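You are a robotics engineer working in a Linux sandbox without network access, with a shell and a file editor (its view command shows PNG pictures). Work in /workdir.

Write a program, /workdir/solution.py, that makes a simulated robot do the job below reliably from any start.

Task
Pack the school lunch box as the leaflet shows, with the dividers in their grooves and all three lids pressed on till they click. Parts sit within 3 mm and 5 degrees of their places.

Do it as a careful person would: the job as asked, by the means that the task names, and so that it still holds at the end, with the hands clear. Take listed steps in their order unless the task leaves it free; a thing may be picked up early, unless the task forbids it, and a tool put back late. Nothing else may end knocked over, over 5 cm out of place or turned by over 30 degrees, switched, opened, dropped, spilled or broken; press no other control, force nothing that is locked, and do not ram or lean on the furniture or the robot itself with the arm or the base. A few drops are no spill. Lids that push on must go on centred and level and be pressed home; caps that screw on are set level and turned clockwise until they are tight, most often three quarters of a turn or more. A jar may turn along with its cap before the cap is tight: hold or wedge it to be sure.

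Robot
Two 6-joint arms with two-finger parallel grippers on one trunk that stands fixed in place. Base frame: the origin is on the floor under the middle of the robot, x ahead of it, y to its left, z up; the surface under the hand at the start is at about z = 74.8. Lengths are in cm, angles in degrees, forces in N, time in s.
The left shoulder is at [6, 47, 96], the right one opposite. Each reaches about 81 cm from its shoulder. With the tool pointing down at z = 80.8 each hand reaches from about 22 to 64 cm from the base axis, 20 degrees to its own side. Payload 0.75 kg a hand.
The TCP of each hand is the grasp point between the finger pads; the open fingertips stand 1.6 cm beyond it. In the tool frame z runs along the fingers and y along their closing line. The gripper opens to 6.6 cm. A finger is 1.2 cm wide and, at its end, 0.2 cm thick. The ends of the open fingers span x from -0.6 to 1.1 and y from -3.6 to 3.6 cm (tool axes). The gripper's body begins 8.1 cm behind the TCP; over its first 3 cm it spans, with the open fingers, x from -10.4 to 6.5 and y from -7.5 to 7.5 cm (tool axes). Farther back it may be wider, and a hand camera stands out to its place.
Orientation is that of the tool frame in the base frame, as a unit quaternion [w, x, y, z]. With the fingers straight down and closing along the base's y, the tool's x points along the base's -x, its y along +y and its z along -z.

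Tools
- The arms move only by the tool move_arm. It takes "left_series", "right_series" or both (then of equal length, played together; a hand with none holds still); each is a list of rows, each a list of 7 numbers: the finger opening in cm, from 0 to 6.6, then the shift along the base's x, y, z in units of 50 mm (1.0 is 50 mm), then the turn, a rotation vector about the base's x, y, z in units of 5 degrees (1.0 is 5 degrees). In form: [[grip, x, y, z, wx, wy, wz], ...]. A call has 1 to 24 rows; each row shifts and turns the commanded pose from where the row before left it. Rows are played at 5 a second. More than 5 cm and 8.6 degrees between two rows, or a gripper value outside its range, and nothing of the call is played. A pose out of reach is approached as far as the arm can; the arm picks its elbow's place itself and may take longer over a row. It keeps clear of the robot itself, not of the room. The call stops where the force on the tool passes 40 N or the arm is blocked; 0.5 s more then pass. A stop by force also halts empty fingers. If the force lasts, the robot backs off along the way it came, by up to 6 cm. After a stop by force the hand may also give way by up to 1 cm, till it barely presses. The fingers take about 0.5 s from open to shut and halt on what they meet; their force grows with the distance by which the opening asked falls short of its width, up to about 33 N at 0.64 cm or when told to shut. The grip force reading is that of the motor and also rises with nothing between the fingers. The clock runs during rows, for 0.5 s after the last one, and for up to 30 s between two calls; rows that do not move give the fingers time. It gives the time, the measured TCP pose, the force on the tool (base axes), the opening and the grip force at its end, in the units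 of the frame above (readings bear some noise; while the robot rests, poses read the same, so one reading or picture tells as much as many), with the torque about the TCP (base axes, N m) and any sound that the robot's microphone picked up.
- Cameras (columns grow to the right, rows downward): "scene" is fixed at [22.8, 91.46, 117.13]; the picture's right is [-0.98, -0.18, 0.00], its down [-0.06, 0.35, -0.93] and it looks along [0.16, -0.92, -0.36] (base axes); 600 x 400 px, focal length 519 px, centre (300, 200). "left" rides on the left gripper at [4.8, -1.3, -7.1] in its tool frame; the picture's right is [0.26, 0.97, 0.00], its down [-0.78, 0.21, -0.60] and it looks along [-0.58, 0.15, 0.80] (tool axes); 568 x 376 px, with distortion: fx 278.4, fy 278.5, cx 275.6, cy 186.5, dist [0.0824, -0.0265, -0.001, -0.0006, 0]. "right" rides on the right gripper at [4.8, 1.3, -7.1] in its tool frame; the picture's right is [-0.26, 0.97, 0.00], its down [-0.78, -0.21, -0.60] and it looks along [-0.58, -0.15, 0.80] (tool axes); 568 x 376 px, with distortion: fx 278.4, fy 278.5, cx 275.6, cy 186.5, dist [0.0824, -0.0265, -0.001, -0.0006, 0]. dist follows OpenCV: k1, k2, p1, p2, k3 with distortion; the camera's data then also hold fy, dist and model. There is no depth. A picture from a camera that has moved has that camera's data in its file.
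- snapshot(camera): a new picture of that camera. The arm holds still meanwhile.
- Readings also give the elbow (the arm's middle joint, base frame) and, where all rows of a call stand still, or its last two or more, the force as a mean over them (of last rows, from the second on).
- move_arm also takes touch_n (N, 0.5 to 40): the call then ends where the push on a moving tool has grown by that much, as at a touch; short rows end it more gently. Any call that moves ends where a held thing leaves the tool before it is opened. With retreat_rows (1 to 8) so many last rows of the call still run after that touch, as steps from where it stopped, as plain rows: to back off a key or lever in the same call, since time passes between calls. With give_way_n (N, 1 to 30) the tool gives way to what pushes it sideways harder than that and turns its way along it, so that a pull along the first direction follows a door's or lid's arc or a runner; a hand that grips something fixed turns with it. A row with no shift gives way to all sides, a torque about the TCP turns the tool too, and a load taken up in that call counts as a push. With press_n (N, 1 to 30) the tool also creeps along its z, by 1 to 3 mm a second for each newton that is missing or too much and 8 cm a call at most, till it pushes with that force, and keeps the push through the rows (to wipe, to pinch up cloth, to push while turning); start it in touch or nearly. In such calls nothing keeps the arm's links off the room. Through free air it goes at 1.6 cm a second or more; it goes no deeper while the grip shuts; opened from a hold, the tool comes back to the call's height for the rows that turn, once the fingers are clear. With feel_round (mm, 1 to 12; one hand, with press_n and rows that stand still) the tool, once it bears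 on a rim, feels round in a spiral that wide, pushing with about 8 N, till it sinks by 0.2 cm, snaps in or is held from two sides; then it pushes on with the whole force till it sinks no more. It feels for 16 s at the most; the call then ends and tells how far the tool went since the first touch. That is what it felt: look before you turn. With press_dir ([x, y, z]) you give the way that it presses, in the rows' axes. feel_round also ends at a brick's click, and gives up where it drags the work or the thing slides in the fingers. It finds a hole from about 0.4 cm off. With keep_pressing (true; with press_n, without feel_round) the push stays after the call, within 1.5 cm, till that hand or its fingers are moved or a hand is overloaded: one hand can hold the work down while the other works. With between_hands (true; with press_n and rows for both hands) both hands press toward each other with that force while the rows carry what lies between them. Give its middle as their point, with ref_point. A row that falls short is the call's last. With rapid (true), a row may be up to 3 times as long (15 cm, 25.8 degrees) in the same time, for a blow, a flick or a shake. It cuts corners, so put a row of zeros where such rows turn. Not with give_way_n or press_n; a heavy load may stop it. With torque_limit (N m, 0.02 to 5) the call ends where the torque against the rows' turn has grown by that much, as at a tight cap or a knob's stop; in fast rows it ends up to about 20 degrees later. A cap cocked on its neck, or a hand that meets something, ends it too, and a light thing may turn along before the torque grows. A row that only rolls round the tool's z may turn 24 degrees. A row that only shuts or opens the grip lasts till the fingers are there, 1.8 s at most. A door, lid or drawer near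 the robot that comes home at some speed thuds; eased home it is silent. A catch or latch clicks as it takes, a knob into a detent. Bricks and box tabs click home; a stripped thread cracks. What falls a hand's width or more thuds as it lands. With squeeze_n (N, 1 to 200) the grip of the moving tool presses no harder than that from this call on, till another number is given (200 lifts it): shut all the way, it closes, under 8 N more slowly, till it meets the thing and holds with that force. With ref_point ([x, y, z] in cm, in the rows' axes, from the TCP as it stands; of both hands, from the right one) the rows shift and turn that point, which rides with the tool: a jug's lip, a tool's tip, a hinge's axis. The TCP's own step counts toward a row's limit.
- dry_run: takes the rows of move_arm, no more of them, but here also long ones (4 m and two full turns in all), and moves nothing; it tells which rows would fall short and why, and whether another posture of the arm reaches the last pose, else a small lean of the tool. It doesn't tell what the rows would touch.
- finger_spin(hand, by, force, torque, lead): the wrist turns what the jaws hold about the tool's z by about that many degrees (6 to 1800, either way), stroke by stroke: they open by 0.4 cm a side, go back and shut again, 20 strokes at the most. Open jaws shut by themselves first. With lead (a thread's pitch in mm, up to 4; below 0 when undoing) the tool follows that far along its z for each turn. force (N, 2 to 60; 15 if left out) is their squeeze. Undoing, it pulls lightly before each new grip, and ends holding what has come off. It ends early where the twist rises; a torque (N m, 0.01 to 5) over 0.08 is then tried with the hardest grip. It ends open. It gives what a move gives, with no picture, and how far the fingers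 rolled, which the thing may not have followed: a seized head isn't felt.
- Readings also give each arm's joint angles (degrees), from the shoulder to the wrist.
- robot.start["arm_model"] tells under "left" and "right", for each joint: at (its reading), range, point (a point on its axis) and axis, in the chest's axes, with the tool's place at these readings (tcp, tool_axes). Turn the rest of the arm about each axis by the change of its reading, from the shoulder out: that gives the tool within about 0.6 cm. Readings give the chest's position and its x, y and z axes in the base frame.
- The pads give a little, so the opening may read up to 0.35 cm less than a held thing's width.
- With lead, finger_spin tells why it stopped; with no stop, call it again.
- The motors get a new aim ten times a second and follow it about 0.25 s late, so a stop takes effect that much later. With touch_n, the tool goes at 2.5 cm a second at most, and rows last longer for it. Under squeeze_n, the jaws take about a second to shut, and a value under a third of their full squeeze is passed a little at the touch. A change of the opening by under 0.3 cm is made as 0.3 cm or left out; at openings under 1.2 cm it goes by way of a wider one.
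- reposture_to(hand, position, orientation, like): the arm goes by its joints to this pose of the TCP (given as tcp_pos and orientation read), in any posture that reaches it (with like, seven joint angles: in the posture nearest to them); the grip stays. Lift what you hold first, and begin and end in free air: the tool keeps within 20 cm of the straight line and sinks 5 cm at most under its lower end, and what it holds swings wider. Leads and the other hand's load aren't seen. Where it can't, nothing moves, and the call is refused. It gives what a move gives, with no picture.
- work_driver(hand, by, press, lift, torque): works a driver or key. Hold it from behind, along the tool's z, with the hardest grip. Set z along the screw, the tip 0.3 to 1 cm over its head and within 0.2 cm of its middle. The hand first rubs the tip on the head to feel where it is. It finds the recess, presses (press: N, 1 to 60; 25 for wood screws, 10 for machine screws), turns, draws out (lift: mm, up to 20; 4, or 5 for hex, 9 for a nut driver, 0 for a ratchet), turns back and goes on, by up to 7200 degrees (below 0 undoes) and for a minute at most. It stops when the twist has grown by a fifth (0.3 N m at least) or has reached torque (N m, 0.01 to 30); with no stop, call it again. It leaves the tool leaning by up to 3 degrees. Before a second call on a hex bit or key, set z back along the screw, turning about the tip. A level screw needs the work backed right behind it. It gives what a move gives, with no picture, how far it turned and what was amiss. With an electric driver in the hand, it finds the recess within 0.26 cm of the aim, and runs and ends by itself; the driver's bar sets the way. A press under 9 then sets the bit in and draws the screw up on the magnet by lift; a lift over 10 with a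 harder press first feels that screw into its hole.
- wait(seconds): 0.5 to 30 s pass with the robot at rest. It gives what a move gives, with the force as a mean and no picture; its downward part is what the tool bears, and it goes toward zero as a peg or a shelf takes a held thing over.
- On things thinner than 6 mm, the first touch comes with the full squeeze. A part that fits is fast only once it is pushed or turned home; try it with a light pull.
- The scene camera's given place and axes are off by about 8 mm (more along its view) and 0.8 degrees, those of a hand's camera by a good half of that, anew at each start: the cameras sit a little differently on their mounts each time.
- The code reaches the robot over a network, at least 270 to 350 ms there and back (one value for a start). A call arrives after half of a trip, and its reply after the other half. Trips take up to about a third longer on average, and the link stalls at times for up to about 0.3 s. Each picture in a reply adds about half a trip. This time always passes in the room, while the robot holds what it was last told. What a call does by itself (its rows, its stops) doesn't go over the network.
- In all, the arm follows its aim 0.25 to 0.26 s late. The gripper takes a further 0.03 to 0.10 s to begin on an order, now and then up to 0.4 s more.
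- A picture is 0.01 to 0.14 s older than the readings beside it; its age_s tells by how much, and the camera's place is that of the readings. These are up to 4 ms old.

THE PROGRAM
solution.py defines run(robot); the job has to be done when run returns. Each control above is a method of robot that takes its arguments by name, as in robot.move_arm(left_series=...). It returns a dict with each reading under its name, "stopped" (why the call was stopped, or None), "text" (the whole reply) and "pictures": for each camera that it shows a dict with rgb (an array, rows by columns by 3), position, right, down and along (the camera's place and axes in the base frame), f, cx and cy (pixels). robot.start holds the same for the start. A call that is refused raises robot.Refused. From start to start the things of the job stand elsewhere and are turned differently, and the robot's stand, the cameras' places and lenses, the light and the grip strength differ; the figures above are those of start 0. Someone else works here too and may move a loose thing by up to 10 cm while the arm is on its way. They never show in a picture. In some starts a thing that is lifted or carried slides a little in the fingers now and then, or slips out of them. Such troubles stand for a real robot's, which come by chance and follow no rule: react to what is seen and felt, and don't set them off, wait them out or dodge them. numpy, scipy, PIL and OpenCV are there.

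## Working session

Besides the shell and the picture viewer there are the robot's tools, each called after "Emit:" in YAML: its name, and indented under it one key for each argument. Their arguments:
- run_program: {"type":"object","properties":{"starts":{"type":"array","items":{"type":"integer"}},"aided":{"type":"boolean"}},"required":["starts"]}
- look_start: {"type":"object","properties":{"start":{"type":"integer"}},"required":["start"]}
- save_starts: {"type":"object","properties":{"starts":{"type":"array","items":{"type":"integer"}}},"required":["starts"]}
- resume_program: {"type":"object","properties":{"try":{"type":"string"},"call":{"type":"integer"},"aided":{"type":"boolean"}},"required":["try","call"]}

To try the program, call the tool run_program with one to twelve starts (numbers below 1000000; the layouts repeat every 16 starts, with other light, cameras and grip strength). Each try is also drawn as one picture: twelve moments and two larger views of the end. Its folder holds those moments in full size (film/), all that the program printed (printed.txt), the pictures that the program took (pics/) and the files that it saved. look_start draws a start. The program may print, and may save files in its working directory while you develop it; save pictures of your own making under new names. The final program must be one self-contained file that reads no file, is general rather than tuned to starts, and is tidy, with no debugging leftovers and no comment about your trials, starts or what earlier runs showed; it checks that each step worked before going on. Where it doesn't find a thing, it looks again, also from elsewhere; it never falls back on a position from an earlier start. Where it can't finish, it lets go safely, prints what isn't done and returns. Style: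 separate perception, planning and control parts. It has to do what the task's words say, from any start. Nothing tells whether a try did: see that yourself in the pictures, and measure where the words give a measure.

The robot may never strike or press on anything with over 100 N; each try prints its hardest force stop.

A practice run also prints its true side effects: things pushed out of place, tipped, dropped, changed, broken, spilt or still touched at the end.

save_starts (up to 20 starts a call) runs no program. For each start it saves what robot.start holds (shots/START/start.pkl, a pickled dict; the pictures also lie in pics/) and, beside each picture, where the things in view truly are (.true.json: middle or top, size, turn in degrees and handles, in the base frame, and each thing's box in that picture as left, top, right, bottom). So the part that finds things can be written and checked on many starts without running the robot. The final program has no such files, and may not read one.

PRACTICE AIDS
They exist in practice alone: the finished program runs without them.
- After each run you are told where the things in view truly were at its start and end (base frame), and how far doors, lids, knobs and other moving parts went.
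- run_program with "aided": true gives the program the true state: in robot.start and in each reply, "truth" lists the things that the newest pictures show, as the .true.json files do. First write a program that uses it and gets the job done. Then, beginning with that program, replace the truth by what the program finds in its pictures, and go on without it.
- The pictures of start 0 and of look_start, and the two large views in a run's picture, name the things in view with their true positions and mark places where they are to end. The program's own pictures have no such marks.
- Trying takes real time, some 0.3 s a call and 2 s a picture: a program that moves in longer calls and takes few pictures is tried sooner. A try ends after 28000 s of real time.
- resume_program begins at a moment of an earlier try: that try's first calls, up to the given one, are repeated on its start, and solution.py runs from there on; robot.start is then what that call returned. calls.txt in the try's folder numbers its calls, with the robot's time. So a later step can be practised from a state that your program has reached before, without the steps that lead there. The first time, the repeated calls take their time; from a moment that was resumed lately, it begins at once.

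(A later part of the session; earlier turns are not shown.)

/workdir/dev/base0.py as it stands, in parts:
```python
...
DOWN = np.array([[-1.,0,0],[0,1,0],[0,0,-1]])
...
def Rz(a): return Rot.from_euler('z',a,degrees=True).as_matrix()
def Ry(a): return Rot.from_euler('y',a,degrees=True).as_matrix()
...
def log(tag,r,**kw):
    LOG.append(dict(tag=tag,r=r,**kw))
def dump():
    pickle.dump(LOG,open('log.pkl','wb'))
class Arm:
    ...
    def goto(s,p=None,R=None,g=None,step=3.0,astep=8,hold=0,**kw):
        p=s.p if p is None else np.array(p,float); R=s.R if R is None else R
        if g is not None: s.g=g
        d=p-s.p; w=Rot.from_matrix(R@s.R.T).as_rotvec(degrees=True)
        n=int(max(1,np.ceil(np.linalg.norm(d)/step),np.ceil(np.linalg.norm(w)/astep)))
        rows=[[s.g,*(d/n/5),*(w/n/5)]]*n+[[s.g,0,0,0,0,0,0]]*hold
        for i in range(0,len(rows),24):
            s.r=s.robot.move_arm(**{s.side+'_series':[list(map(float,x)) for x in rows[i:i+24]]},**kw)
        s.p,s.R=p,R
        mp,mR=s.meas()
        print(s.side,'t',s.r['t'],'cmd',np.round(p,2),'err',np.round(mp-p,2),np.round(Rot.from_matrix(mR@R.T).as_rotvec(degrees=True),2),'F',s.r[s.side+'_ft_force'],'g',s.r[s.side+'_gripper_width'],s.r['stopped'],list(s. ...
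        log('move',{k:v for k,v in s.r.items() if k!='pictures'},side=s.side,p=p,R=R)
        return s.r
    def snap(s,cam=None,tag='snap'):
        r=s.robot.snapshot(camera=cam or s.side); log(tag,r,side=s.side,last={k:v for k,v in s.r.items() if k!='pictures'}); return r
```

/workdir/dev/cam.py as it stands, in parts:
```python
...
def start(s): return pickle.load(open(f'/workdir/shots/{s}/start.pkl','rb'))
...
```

View /workdir/view/a.png

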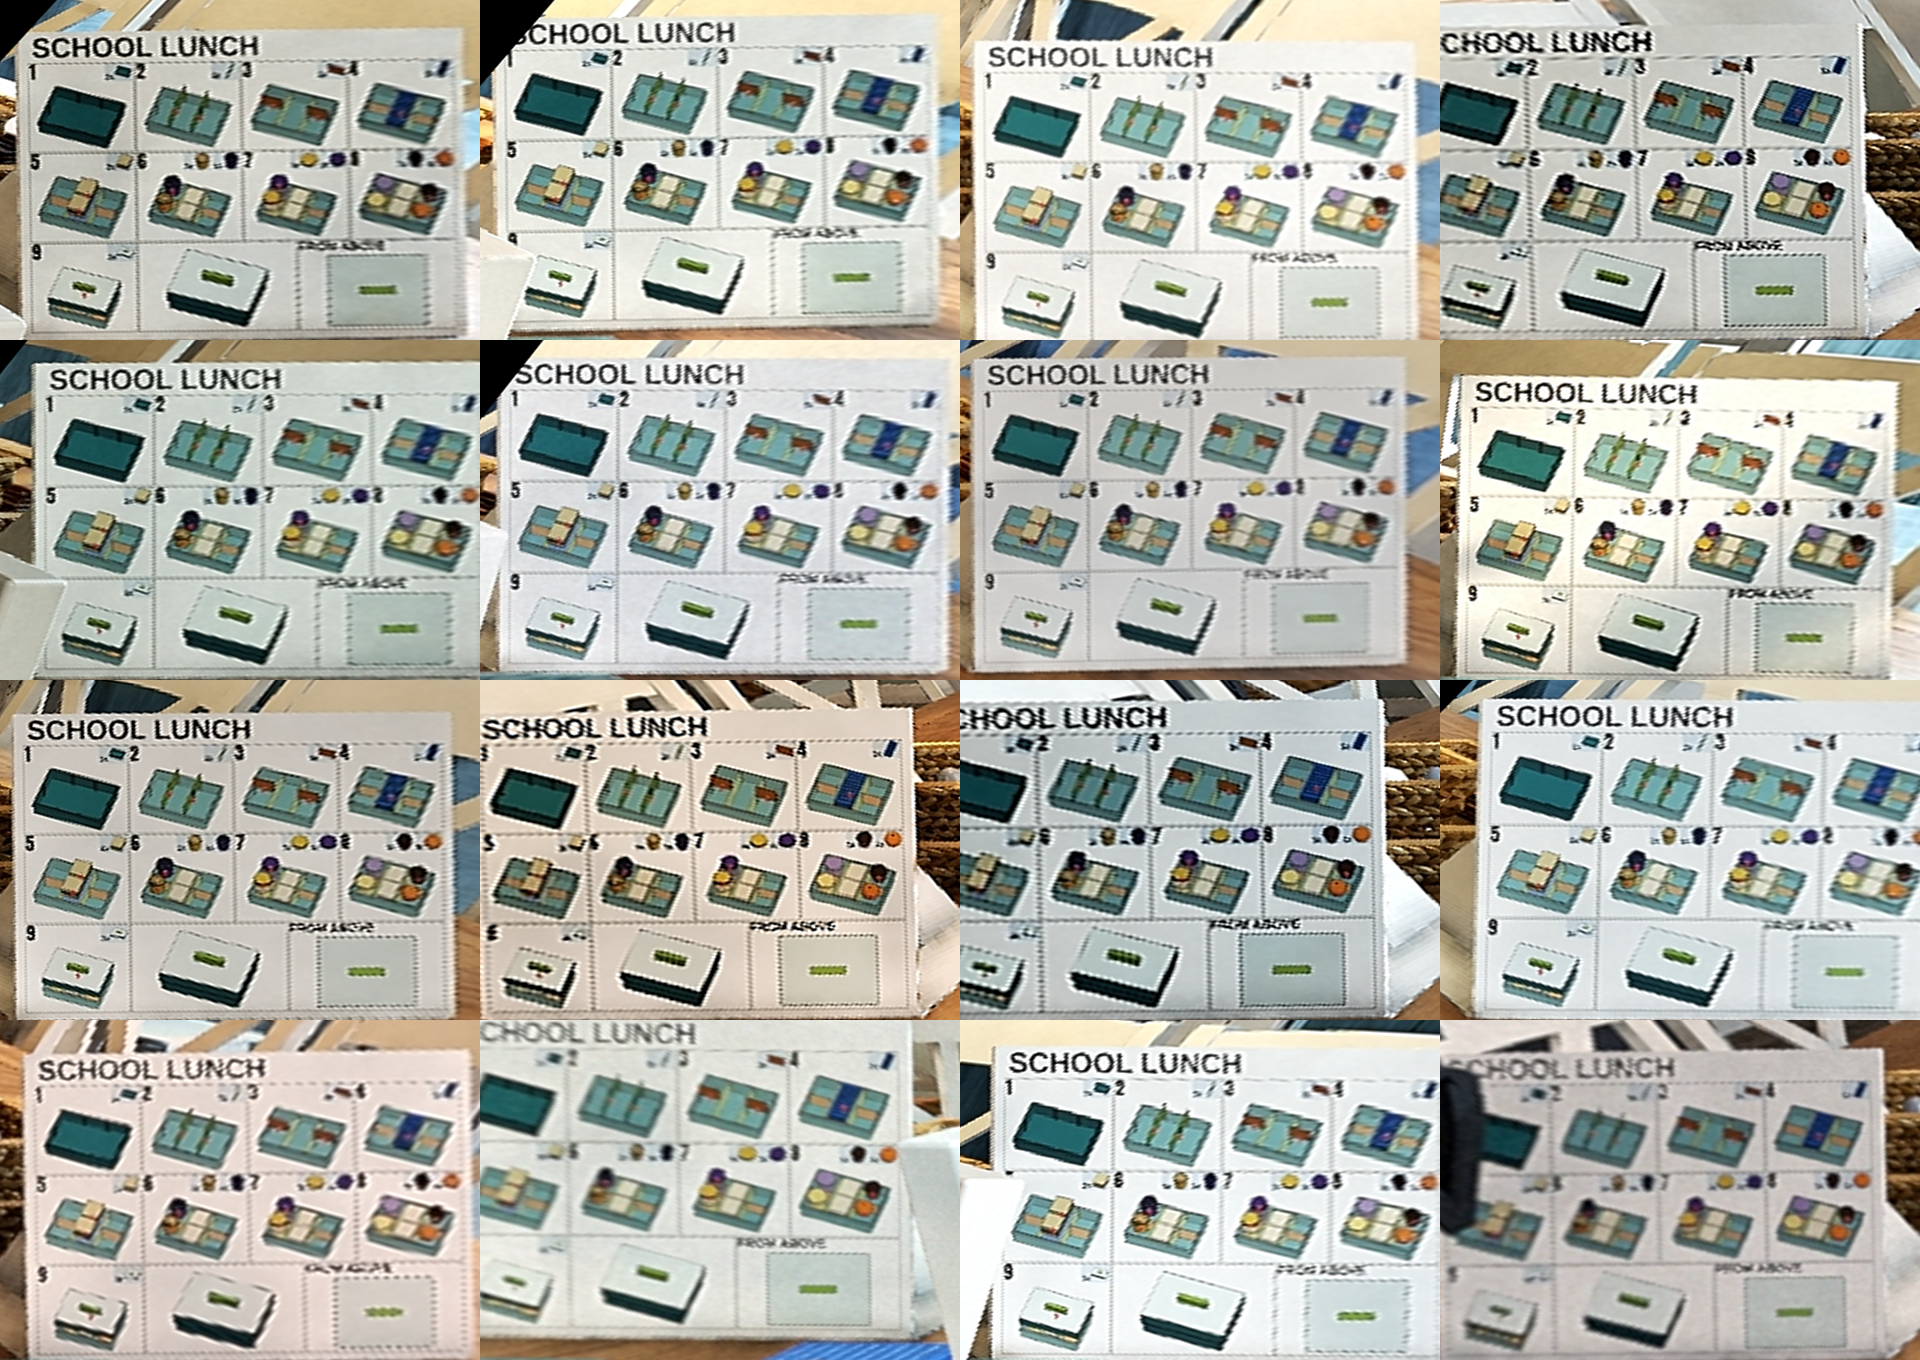

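```bash
cd /workdir; cat >> dev/base0.py <<'EOF'
SH={'left':np.array([6,47,96.]),'right':np.array([6,-47,96.])}
def wrist_r(side,p,R): return np.linalg.norm(np.array(p)-20*R[:,2]-SH[side])
def tool(yaw,tilt): return Rz(yaw)@Ry(-tilt)@DOWN
def campose(side,target,dist,yaw,tilt,px=(276,110)):
    """tool pose so that target shows at pixel px, at the distance dist"""
    s=1 if side=='left' else -1
    R=tool(yaw,tilt)
    right=np.array([.26*s,.97,0]);down=np.array([-.78,.21*s,-.6]);along=np.array([-.58,.15*s,.8])
    d=along+right*(px[0]-276)/278+down*(px[1]-186)/278; d/=np.linalg.norm(d)
    p=np.array(target)-R@(np.array([4.8,-1.3*s,-7.1])+d*dist)
    return p,R
def T(robot,name): return [t for t in robot.start['truth'] if t['name']==name]
def shot(A,target,dist,yaw,tilt,tag,px=(276,110),g=None):
    p,R=campose(A.side,target,dist,yaw,tilt,px)
    w=wrist_r(A.side,p,R)
    if w>58.5 or p[2]<82.5: print('skip',tag,w,p); return
    A.goto(p,R,g=g); A.snap(tag=tag)
EOF
cat dev/base0.py > solution.py; cat >> solution.py <<'EOF'
def run(robot):
    L=Arm(robot,'left'); Rr=Arm(robot,'right')
    Rr.goto([35,-30,105],DOWN)
    b=np.array(T(robot,'teal lunch box')[0]['centre'])
    shot(L,b,30,0,-10,'box')
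    shot(L,b,24,0,-10,'box')
    shot(L,b,24,0,10,'box')
    shot(L,b,24,-45,0,'box')
    shot(L,b,24,-90,0,'box')
    shot(L,b+[7.5,3.7,1],16,0,10,'groove')
    shot(L,b+[7.5,3.7,1],15,0,-10,'groove')
    shot(L,b+[-7.5,3.7,1],15,0,-15,'groove')
    shot(L,b+[-8,3.7,1],16,0,15,'groove')
    shot(L,b+[0,10.5,1],16,0,-10,'groove')
    shot(L,b+[0,-10.5,1],16,-90,10,'groove')
    L.goto([40,35,95],DOWN)
    d=np.array(T(robot,'long divider')[0]['centre'])
    shot(L,d+[2,0,1],16,0,-15,'div')
    shot(L,d+[2,0,1],17,-90,0,'div')
    shot(L,d+[2,0,1],20,0,20,'div')
    shot(L,d+[2,-14,1],16,0,-15,'sdiv')
    shot(L,d+[2,-14,1],18,0,20,'sdiv')
    shot(L,d+[2,-14,1],17,-90,0,'sdiv')
    d=np.array(T(robot,'lunch box lid')[0]['centre'])
    shot(L,d,24,0,0,'lid')
    shot(L,d,19,0,20,'lid')
    for g in (4,2,0):
        L.goto(g=g,hold=3); L.snap(tag='fing')
    L.goto([35,35,100],DOWN,g=6.6)
    for n in ['purple snack pot','yellow snack pot','yellow pot lid','freezer block','chocolate muffin','satsuma','sandwich quarter']:
        d=np.array(T(robot,n)[0]['centre'])
        shot(Rr,d,18,30,15,n)
    for g in (4,2,0):
        Rr.goto(g=g,hold=3); Rr.snap(tag='fing')
    dump()
EOF
```

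```text
(no output)
```

Emit:
run_program:
  starts: [1]
  aided: true

```text
start 1: the program ran to its end; ended at 93 s after 65 calls; force stops 0; side effects: none; picture: runs/004_start1/film.png
truly, at the start (base frame, cm): teal lunch box middle [46.2, 13.8, 77.1], turned -90.0 degrees; long divider middle [34.7, 48.8, 78.0], turned 0.0 degrees; short divider middle [34.4, 34.6, 78.0], turned 0.0 degrees; long divider middle [39.0, 48.8, 78.0], turned 0.0 degrees; short divider middle [38.7, 34.6, 78.0], turned 0.0 degrees; freezer block middle [56.5, -10.6, 76.8], turned 0.0 degrees; sandwich quarter middle [31.6, -3.4, 77.4], turned -43.0 degrees; sandwich quarter middle [30.5, -31.3, 77.1], turned 174.0 degrees; purple snack pot middle [48.0, -6.6, 78.5], turned -90.0 degrees; yellow snack pot middle [48.0, -16.4, 78.5], turned -90.0 degrees; satsuma middle [40.6, -12.1, 78.0], turned -90.0 degrees; chocolate muffin middle [32.3, -16.7, 78.3], turned -159.0 degrees; purple pot lid middle [56.6, -26.2, 76.6], turned -90.0 degrees; yellow pot lid middle [48.1, -26.2, 76.6], turned -90.0 degrees; lunch box lid middle [51.4, 43.8, 78.5], turned -90.0 degrees; grey snack board middle [45.2, -16.4, 75.4], turned -90.0 degrees
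truly, at the end (base frame, cm): teal lunch box middle [46.2, 13.8, 77.1], turned -90.0 degrees; long divider middle [34.7, 48.8, 78.0], turned 0.0 degrees; short divider middle [34.4, 34.6, 78.0], turned 0.0 degrees; long divider middle [39.0, 48.8, 78.0], turned 0.0 degrees; short divider middle [38.7, 34.6, 78.0], turned 0.0 degrees; freezer block middle [56.5, -10.6, 76.8], turned 0.0 degrees; sandwich quarter middle [31.6, -3.4, 77.4], turned -43.0 degrees; sandwich quarter middle [30.5, -31.3, 77.1], turned 174.0 degrees; purple snack pot middle [48.0, -6.6, 78.5], turned -90.0 degrees; yellow snack pot middle [48.0, -16.4, 78.5], turned -90.0 degrees; satsuma middle [40.6, -12.1, 78.0], turned -90.0 degrees; chocolate muffin middle [32.3, -16.7, 78.3], turned -159.0 degrees; purple pot lid middle [56.6, -26.2, 76.6], turned -90.0 degrees; yellow pot lid middle [48.1, -26.2, 76.6], turned -90.0 degrees; lunch box lid middle [51.4, 43.8, 78.5], turned -90.0 degrees; grey snack board middle [45.2, -16.4, 75.4], turned -90.0 degrees
[ 0.03 -0.25  0.61] [-0.64 -0.99  0.43] F [1.0, -0.5, 4.4] g 6.61 None []
left t 38.3 cmd [36.48 50.02 87.73] err [-0.33 -0.13 -0.32] [-0.89  2.67  0.32] F [13.6, -0.1, -3.3] g 6.61 None []
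left t 42.1 cmd [30.62 48.31 89.04] err [-0.3   0.04  0.09] [-1.11  0.42 -0.31] F [11.7, 3.8, -1.2] g 6.61 None []
left t 44.9 cmd [37.88 34.67 86.75] err [-0.52  0.29  0.28] [-0.36 -0.52 -0.07] F [-10.9, 3.4, 0.4] g 6.61 None []
left t 47.3 cmd [31.92 34.49 87.54] err [-0.2   0.13 -0.07] [0.15 0.66 0.49] F [9.9, -5.4, -2.7] g 6.61 None []
left t 51.2 cmd [36.48 36.02 87.73] err [-0.5   0.04  0.37] [-0.97  1.3   0.49] F [-10.5, 2.5, -0.1] g 6.61 None []
left t 55.0 cmd [47.7  42.95 93.74] err [-0.37 -0.04  0.17] [-0.57  0.   -0.34] F [-13.4, 0.4, -2.9] g 6.61 None []
left t 57.0 cmd [45.97 43.4  87.79] err [-0.27  0.17 -0.61] [-0.43  1.7  -0.19] F [12.9, -0.2, -5.5] g 6.61 None []
left t 59.4 cmd [45.97 43.4  87.79] err [-0.38  0.14 -0.67] [-0.43  1.24 -0.19] F [9.7, -0.7, -5.0] g 3.99 None []
left t 61.8 cmd [45.97 43.4  87.79] err [-0.39  0.13 -0.65] [-0.32  1.24 -0.17] F [8.9, -0.1, -4.6] g 2.01 None []
left t 64.3 cmd [45.97 43.4  87.79] err [-0.41  0.13 -0.64] [-0.32  1.11 -0.17] F [10.7, -0.3, -4.0] g 0.0 None []
left t 67.2 cmd [ 35.  35. 100.] err [-0.14  0.3  -0.71] [0.23 1.03 0.11] F [0.9, 0.3, -8.0] g 6.57 None []
right t 70.1 cmd [44.36 -8.34 87.42] err [-0.25 -0.54  0.21] [ 0.43  0.85 -0.23] F [-13.4, -14.1, 0.6] g 6.61 None []
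right t 72.3 cmd [ 44.36 -18.14  87.42] err [-0.32  0.03 -0.99] [-0.15  1.87  0.22] F [14.0, 12.1, -2.4] g 6.61 None []
right t 74.5 cmd [ 44.46 -27.94  85.52] err [-0.34  0.06 -0.59] [0.29 1.99 0.28] F [14.9, 8.0, -3.8] g 6.61 None []
right t 77.1 cmd [ 52.86 -12.34  85.72] err [-0.29 -0.41  0.11] [0.67 0.53 0.4 ] F [-17.0, -15.0, -0.5] g 6.61 None []
right t 80.3 cmd [ 28.66 -18.44  87.22] err [ 0.13 -0.18 -0.14] [-0.37  0.97  0.17] F [8.9, 11.1, -3.0] g 6.61 None []
right t 82.5 cmd [ 36.96 -13.84  86.92] err [-0.38 -0.25  0.38] [0.54 0.14 0.36] F [-10.8, -11.1, -0.9] g 6.61 None []
right t 85.0 cmd [27.96 -5.14 86.32] err [ 0.02 -0.45  0.37] [0.55 0.15 0.25] F [-5.3, -15.6, -0.5] g 6.61 None []
right t 87.4 cmd [27.96 -5.14 86.32] err [ 0.02 -0.38  0.42] [0.31 0.22 0.08] F [-5.9, -14.5, -0.6] g 3.99 None []
right t 89.8 cmd [27.96 -5.14 86.32] err [ 0.04 -0.3   0.42] [0.46 0.12 0.12] F [-2.2, -4.4, 3.1] g 2.01 None []
right t 92.3 cmd [27.96 -5.14 86.32] err [ 0.03 -0.33  0.37] [0.2  0.19 0.07] F [-5.6, -11.8, 0.0] g 0.0 None []
```

```bash
cd /workdir; cat > dev/mont.py <<'EOF'
import sys,pickle,numpy as np,cv2
from PIL import Image
def mont(ims,cols,out,scale=1,labels=None):
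    ims=[cv2.resize(np.ascontiguousarray(i),None,fx=scale,fy=scale,interpolation=cv2.INTER_CUBIC if scale>1 else cv2.INTER_AREA) if scale!=1 else np.ascontiguousarray(i).copy() for i in ims]
    h=max(i.shape[0] for i in ims);w=max(i.shape[1] for i in ims)
    M=np.zeros((h*((len(ims)+cols-1)//cols),w*cols,3),np.uint8)
    for k,i in enumerate(ims):
        if labels: cv2.putText(i,str(labels[k]),(4,i.shape[0]-6),0,0.55,(255,0,255),2)
        M[k//cols*h:k//cols*h+i.shape[0],k%cols*w:k%cols*w+i.shape[1]]=i
    Image.fromarray(M).save(out)
def snaps(run):
    return [dict(l,c=list(l['r']['pictures'].values())[0]) for l in pickle.load(open(f'/workdir/runs/{run}/log.pkl','rb')) if l['r'].get('pictures')]
if __name__=='__main__':
    S=snaps(sys.argv[1]); idx=eval(sys.argv[2]); cols=int(sys.argv[3]); sc=float(sys.argv[4]) if len(sys.argv)>4 else 1
    idx=[i for i in idx if i<len(S)]
    mont([S[i]['c']['rgb'] for i in idx],cols,'/workdir/view/a.png',sc,[f"{i} {S[i]['tag']}" for i in idx])
EOF
python3 dev/mont.py 004_start1 "range(12)" 3; head -20 runs/004_start1/printed.txt
```

```text
right t 2.4 cmd [ 35. -30. 105.] err [ 0.33  0.23 -0.08] [ 0.    0.69 -0.11] F [13.3, 8.8, 4.1] g 6.61 None []
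left t 4.5 cmd [44.08 12.42 98.62] err [ 0.02  0.23 -0.07] [ 0.22 -0.13 -0.13] F [-19.1, 15.7, -7.4] g 6.61 None []
left t 6.4 cmd [45.2  12.95 92.75] err [-0.08 -0.1   0.33] [-0.24 -0.24 -0.09] F [2.9, -2.3, 5.7] g 6.61 None []
left t 8.5 cmd [39.91 12.95 91.47] err [-0.07  0.22 -1.37] [1.02 1.4  0.2 ] F [12.5, -13.2, -1.0] g 6.61 None []
left t 11.1 cmd [42.99 15.82 92.34] err [-0.35  0.15  0.02] [-0.59  0.37  0.08] F [-14.7, 11.6, -2.5] g 6.61 None []
left t 13.8 cmd [45.35 17.5  92.34] err [-0.38  0.12  0.04] [-0.32  1.3   0.4 ] F [-15.1, 10.8, -1.9] g 6.61 None []
left t 17.6 cmd [51.49 17.37 85.63] err [-0.51  0.38 -0.08] [-0.07  0.36 -0.47] F [-13.2, 9.2, 0.9] g 6.61 None []
skip groove 60.30657622360026 [54.3872321  17.45887681 84.94822365]
left t 19.9 cmd [39.98 17.46 84.86] err [-0.1   0.33 -1.45] [0.97 0.74 0.33] F [14.9, -10.2, -5.7] g 6.61 None []
left t 22.2 cmd [35.35 17.37 85.4 ] err [-0.24  0.41 -0.89] [1.15 0.86 0.04] F [9.9, -11.6, -4.6] g 6.61 None []
left t 24.6 cmd [46.7  24.17 85.93] err [-0.42  0.1  -0.06] [-0.1  -0.48  0.12] F [-14.7, 7.0, 0.9] g 6.61 None []
left t 28.6 cmd [46.07  5.51 85.63] err [-0.2   0.34 -0.27] [0.1  1.5  0.44] F [-16.0, 15.4, 0.6] g 6.61 None []
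left t 32.4 cmd [40. 35. 95.] err [ 0.06 -0.26 -0.62] [-0.34  0.46 -0.46] F [13.5, -4.6, -1.4] g 6.61 None []
left t 34.5 cmd [37.88 48.67 86.75] err [ 0.03 -0.25  0.61] [-0.64 -0.99  0.43] F [1.0, -0.5, 4.4] g 6.61 None []
left t 38.3 cmd [36.48 50.02 87.73] err [-0.33 -0.13 -0.32] [-0.89  2.67  0.32] F [13.6, -0.1, -3.3] g 6.61 None []
left t 42.1 cmd [30.62 48.31 89.04] err [-0.3   0.04  0.09] [-1.11  0.42 -0.31] F [11.7, 3.8, -1.2] g 6.61 None []
left t 44.9 cmd [37.88 34.67 86.75] err [-0.52  0.29  0.28] [-0.36 -0.52 -0.07] F [-10.9, 3.4, 0.4] g 6.61 None []
left t 47.3 cmd [31.92 34.49 87.54] err [-0.2   0.13 -0.07] [0.15 0.66 0.49] F [9.9, -5.4, -2.7] g 6.61 None []
left t 51.2 cmd [36.48 36.02 87.73] err [-0.5   0.04  0.37] [-0.97  1.3   0.49] F [-10.5, 2.5, -0.1] g 6.61 None []
left t 55.0 cmd [47.7  42.95 93.74] err [-0.37 -0.04  0.17] [-0.57  0.   -0.34] F [-13.4, 0.4, -2.9] g 6.61 None []
```

View /workdir/view/a.png

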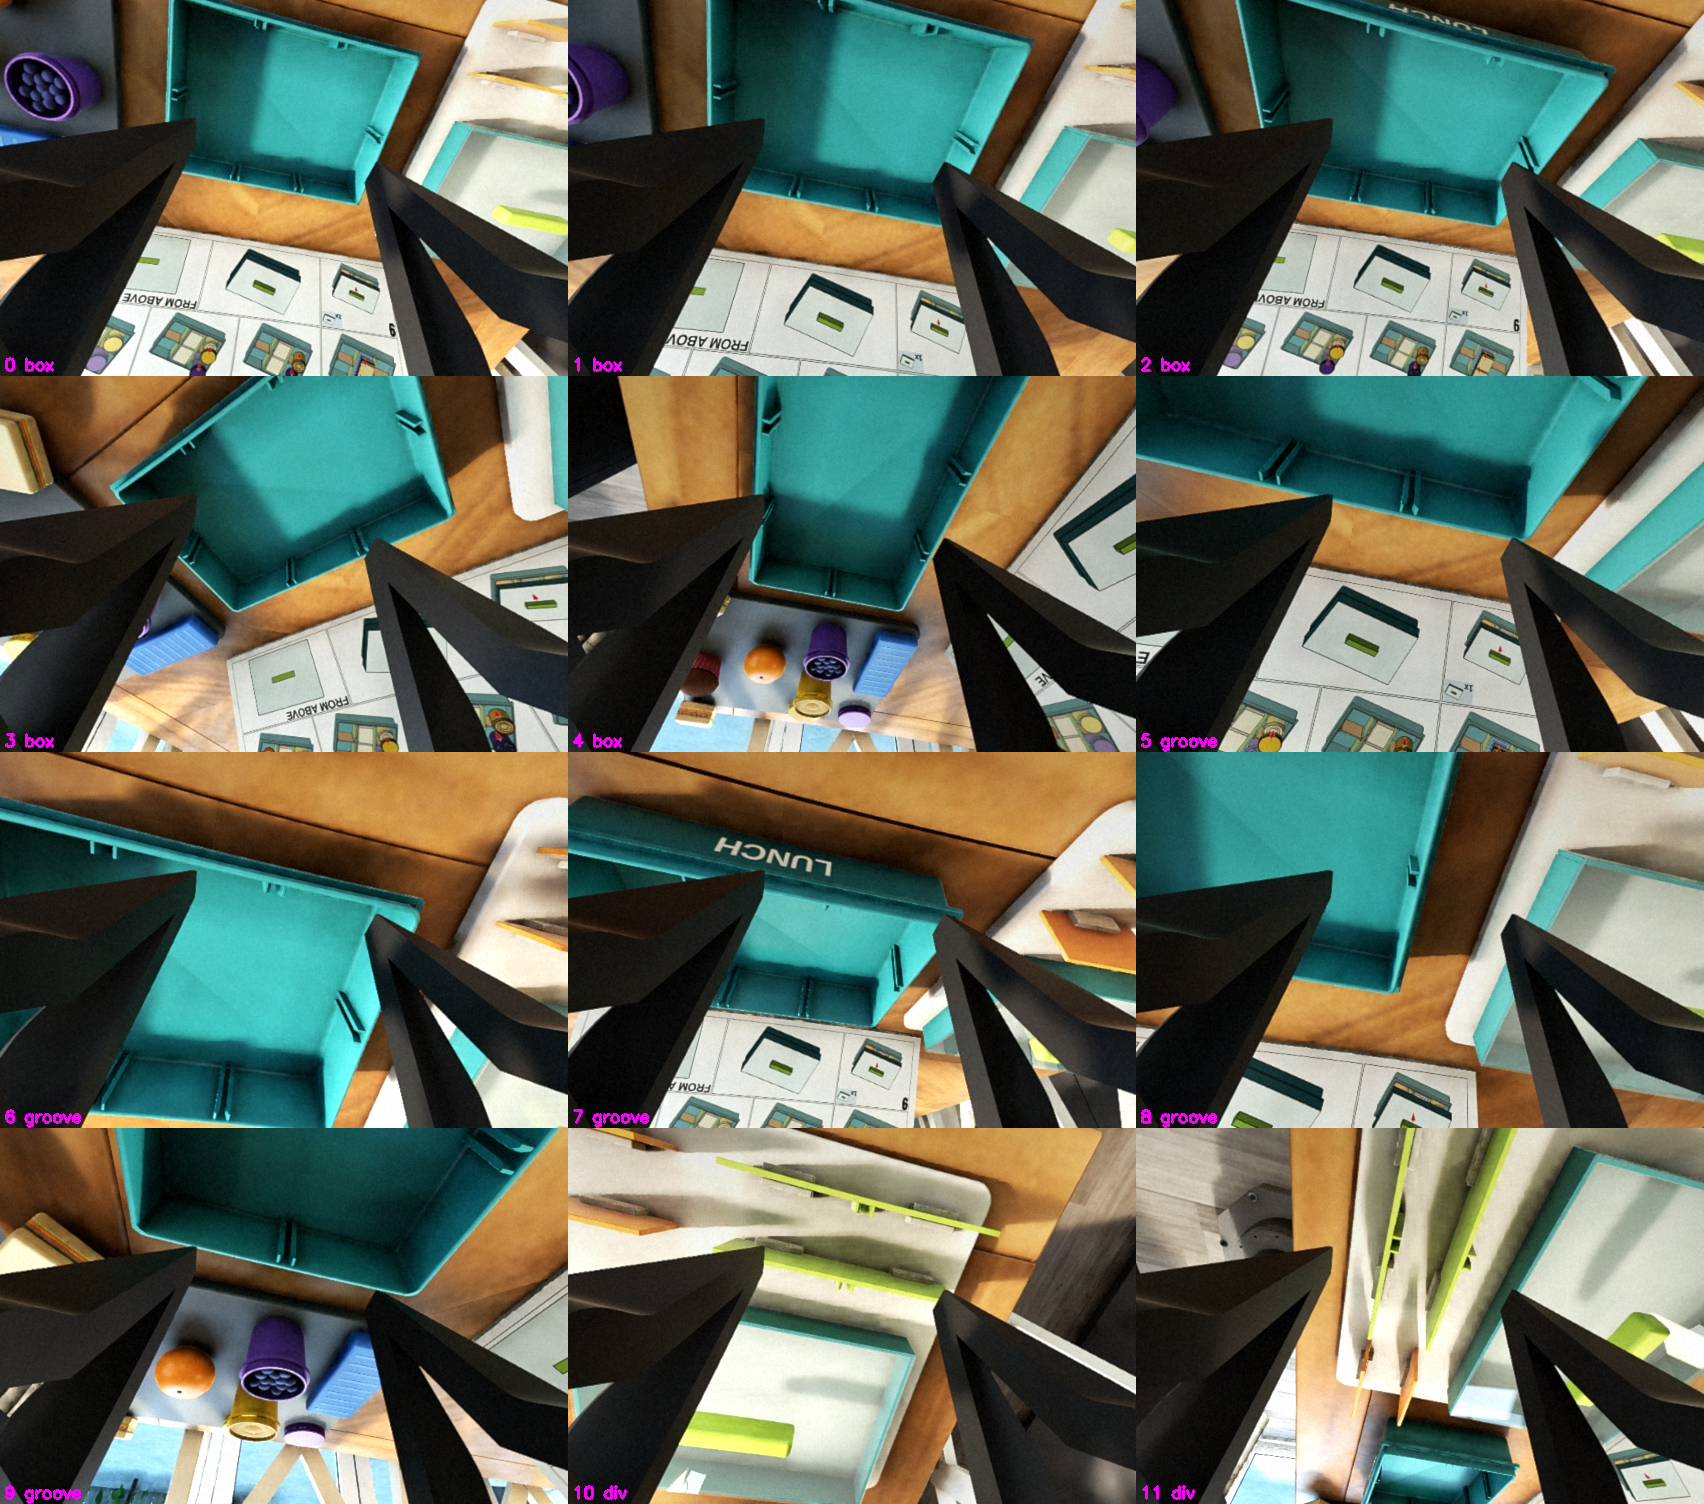

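```bash
cd /workdir; python3 dev/mont.py 004_start1 "[12,13,14,15,16,17,18,20,21,22,23,24,25,26,27]" 3
```

```text
(no output)
```

View /workdir/view/a.png

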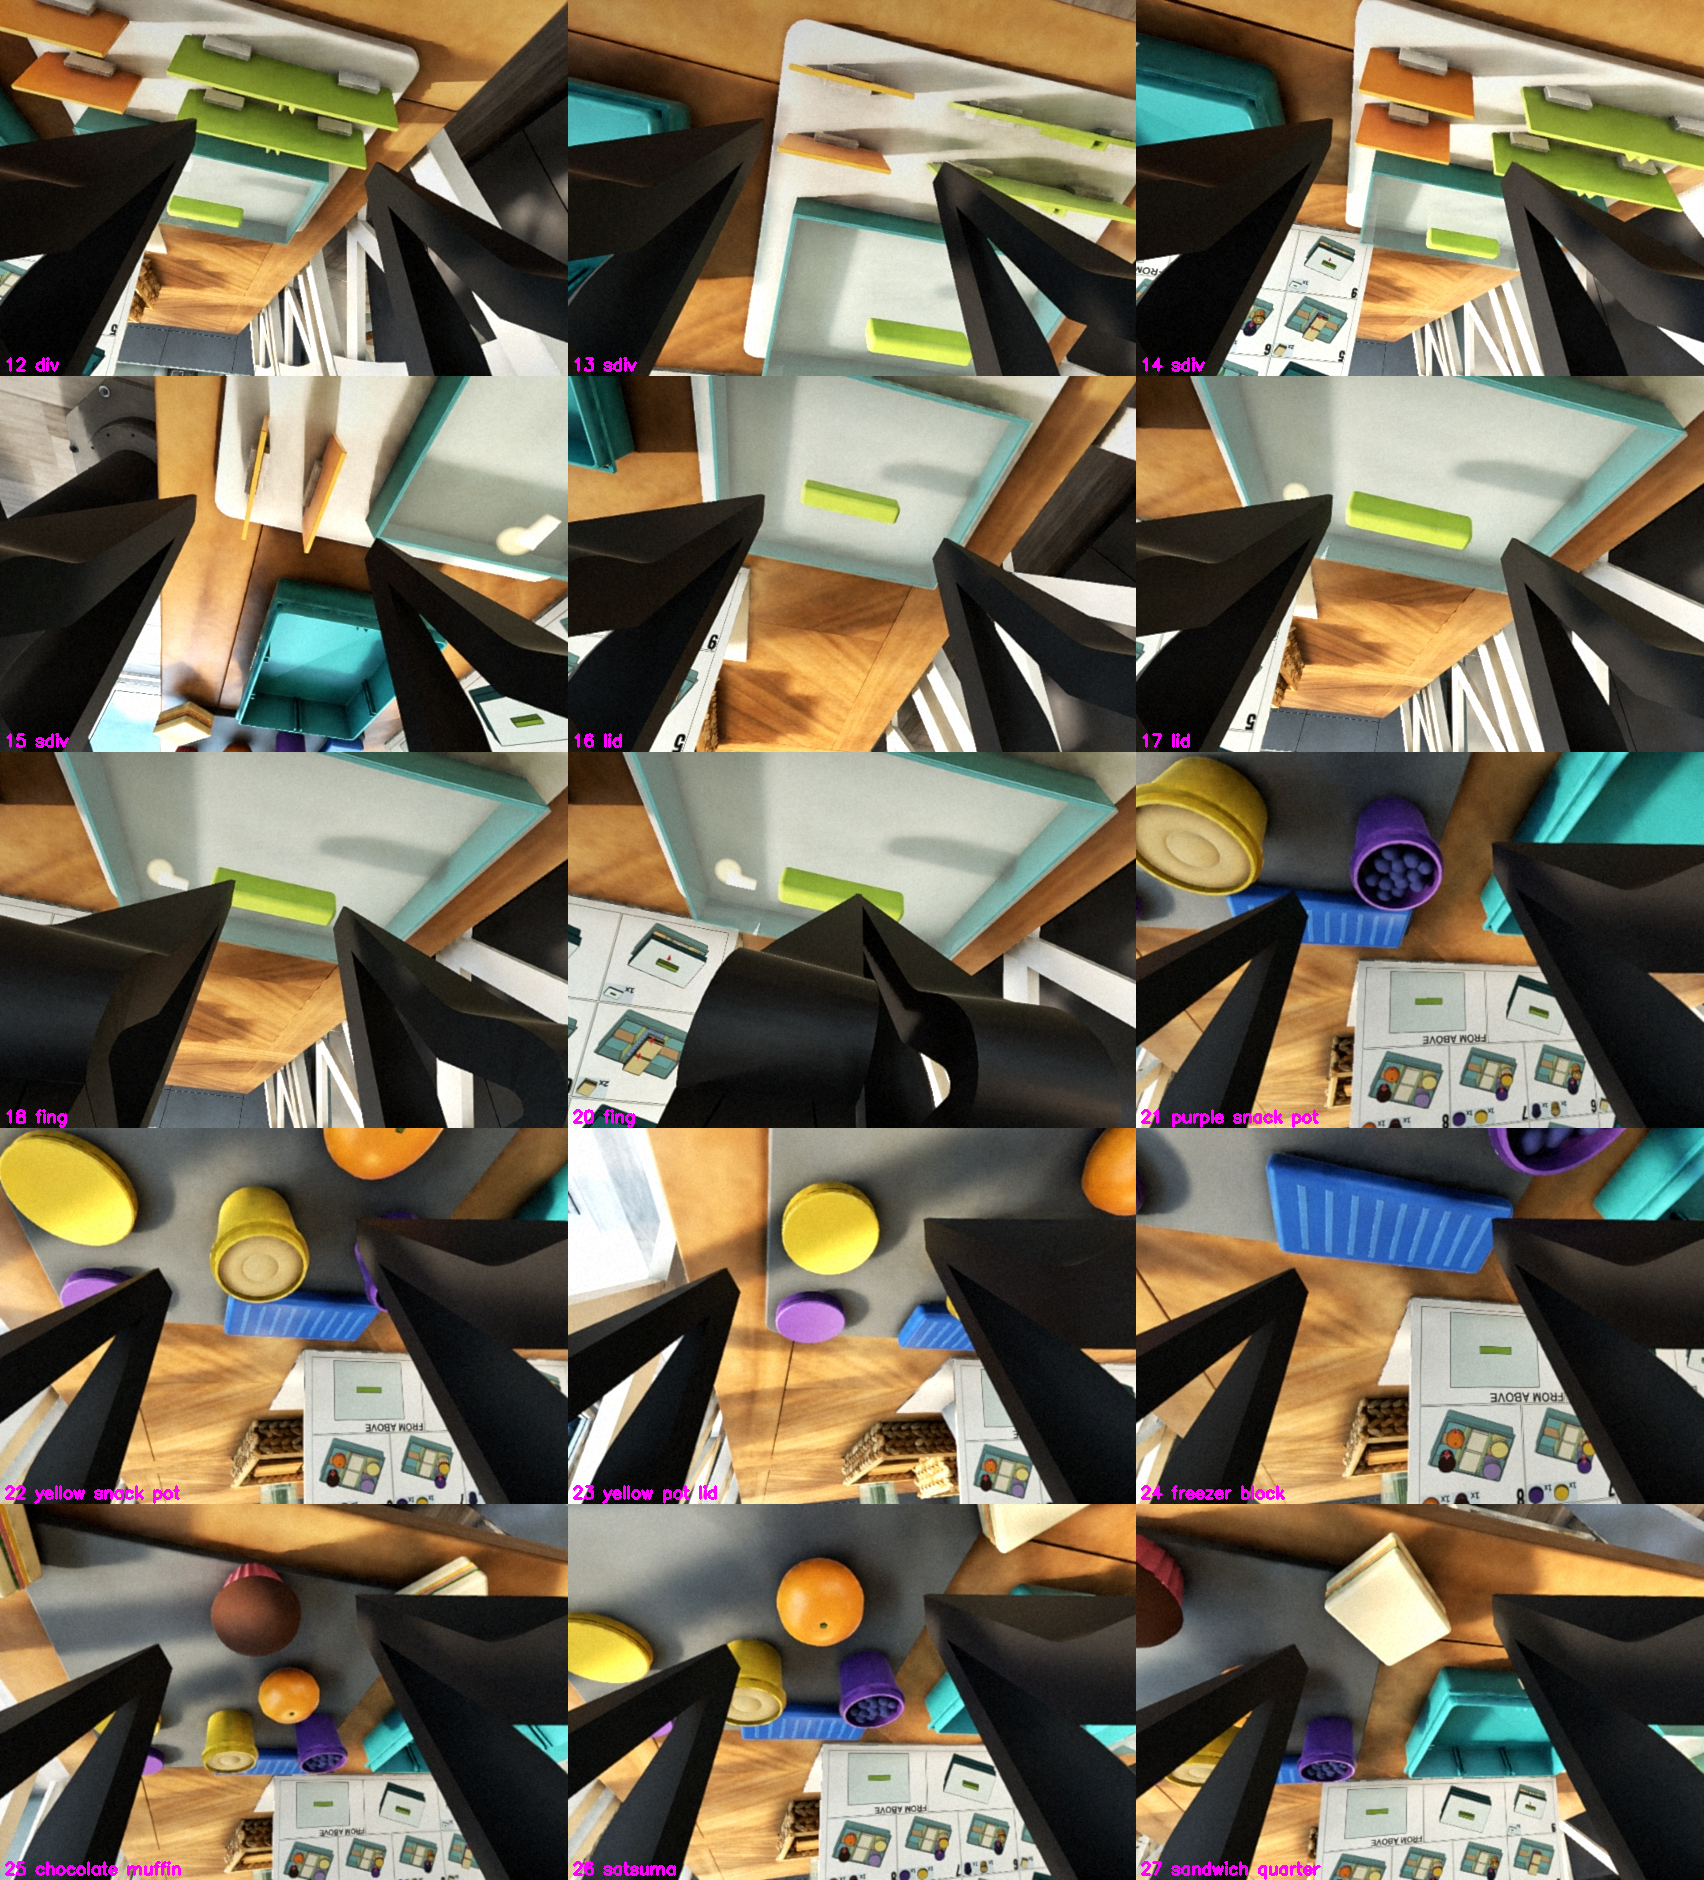

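```bash
cd /workdir; python3 -c "
import sys; sys.path.insert(0,'dev')
from mont import *
S=snaps('004_start1')
def cr(i,x,y,w=140,h=100,g=0.6):
    im=S[i]['c']['rgb'][y:y+h,x:x+w]
    return (255*(im/255.)**g).astype(np.uint8)
mont([cr(5,90,40),cr(5,220,70),cr(9,220,60),cr(9,428,0),cr(6,300,110),cr(6,290,210),cr(7,290,80),cr(3,350,0),cr(21,428,0),cr(10,230,40),cr(11,220,80),cr(21,200,35,140,135)[::1]],3,'view/a.png',4)
"
```

```text
(no output)
```

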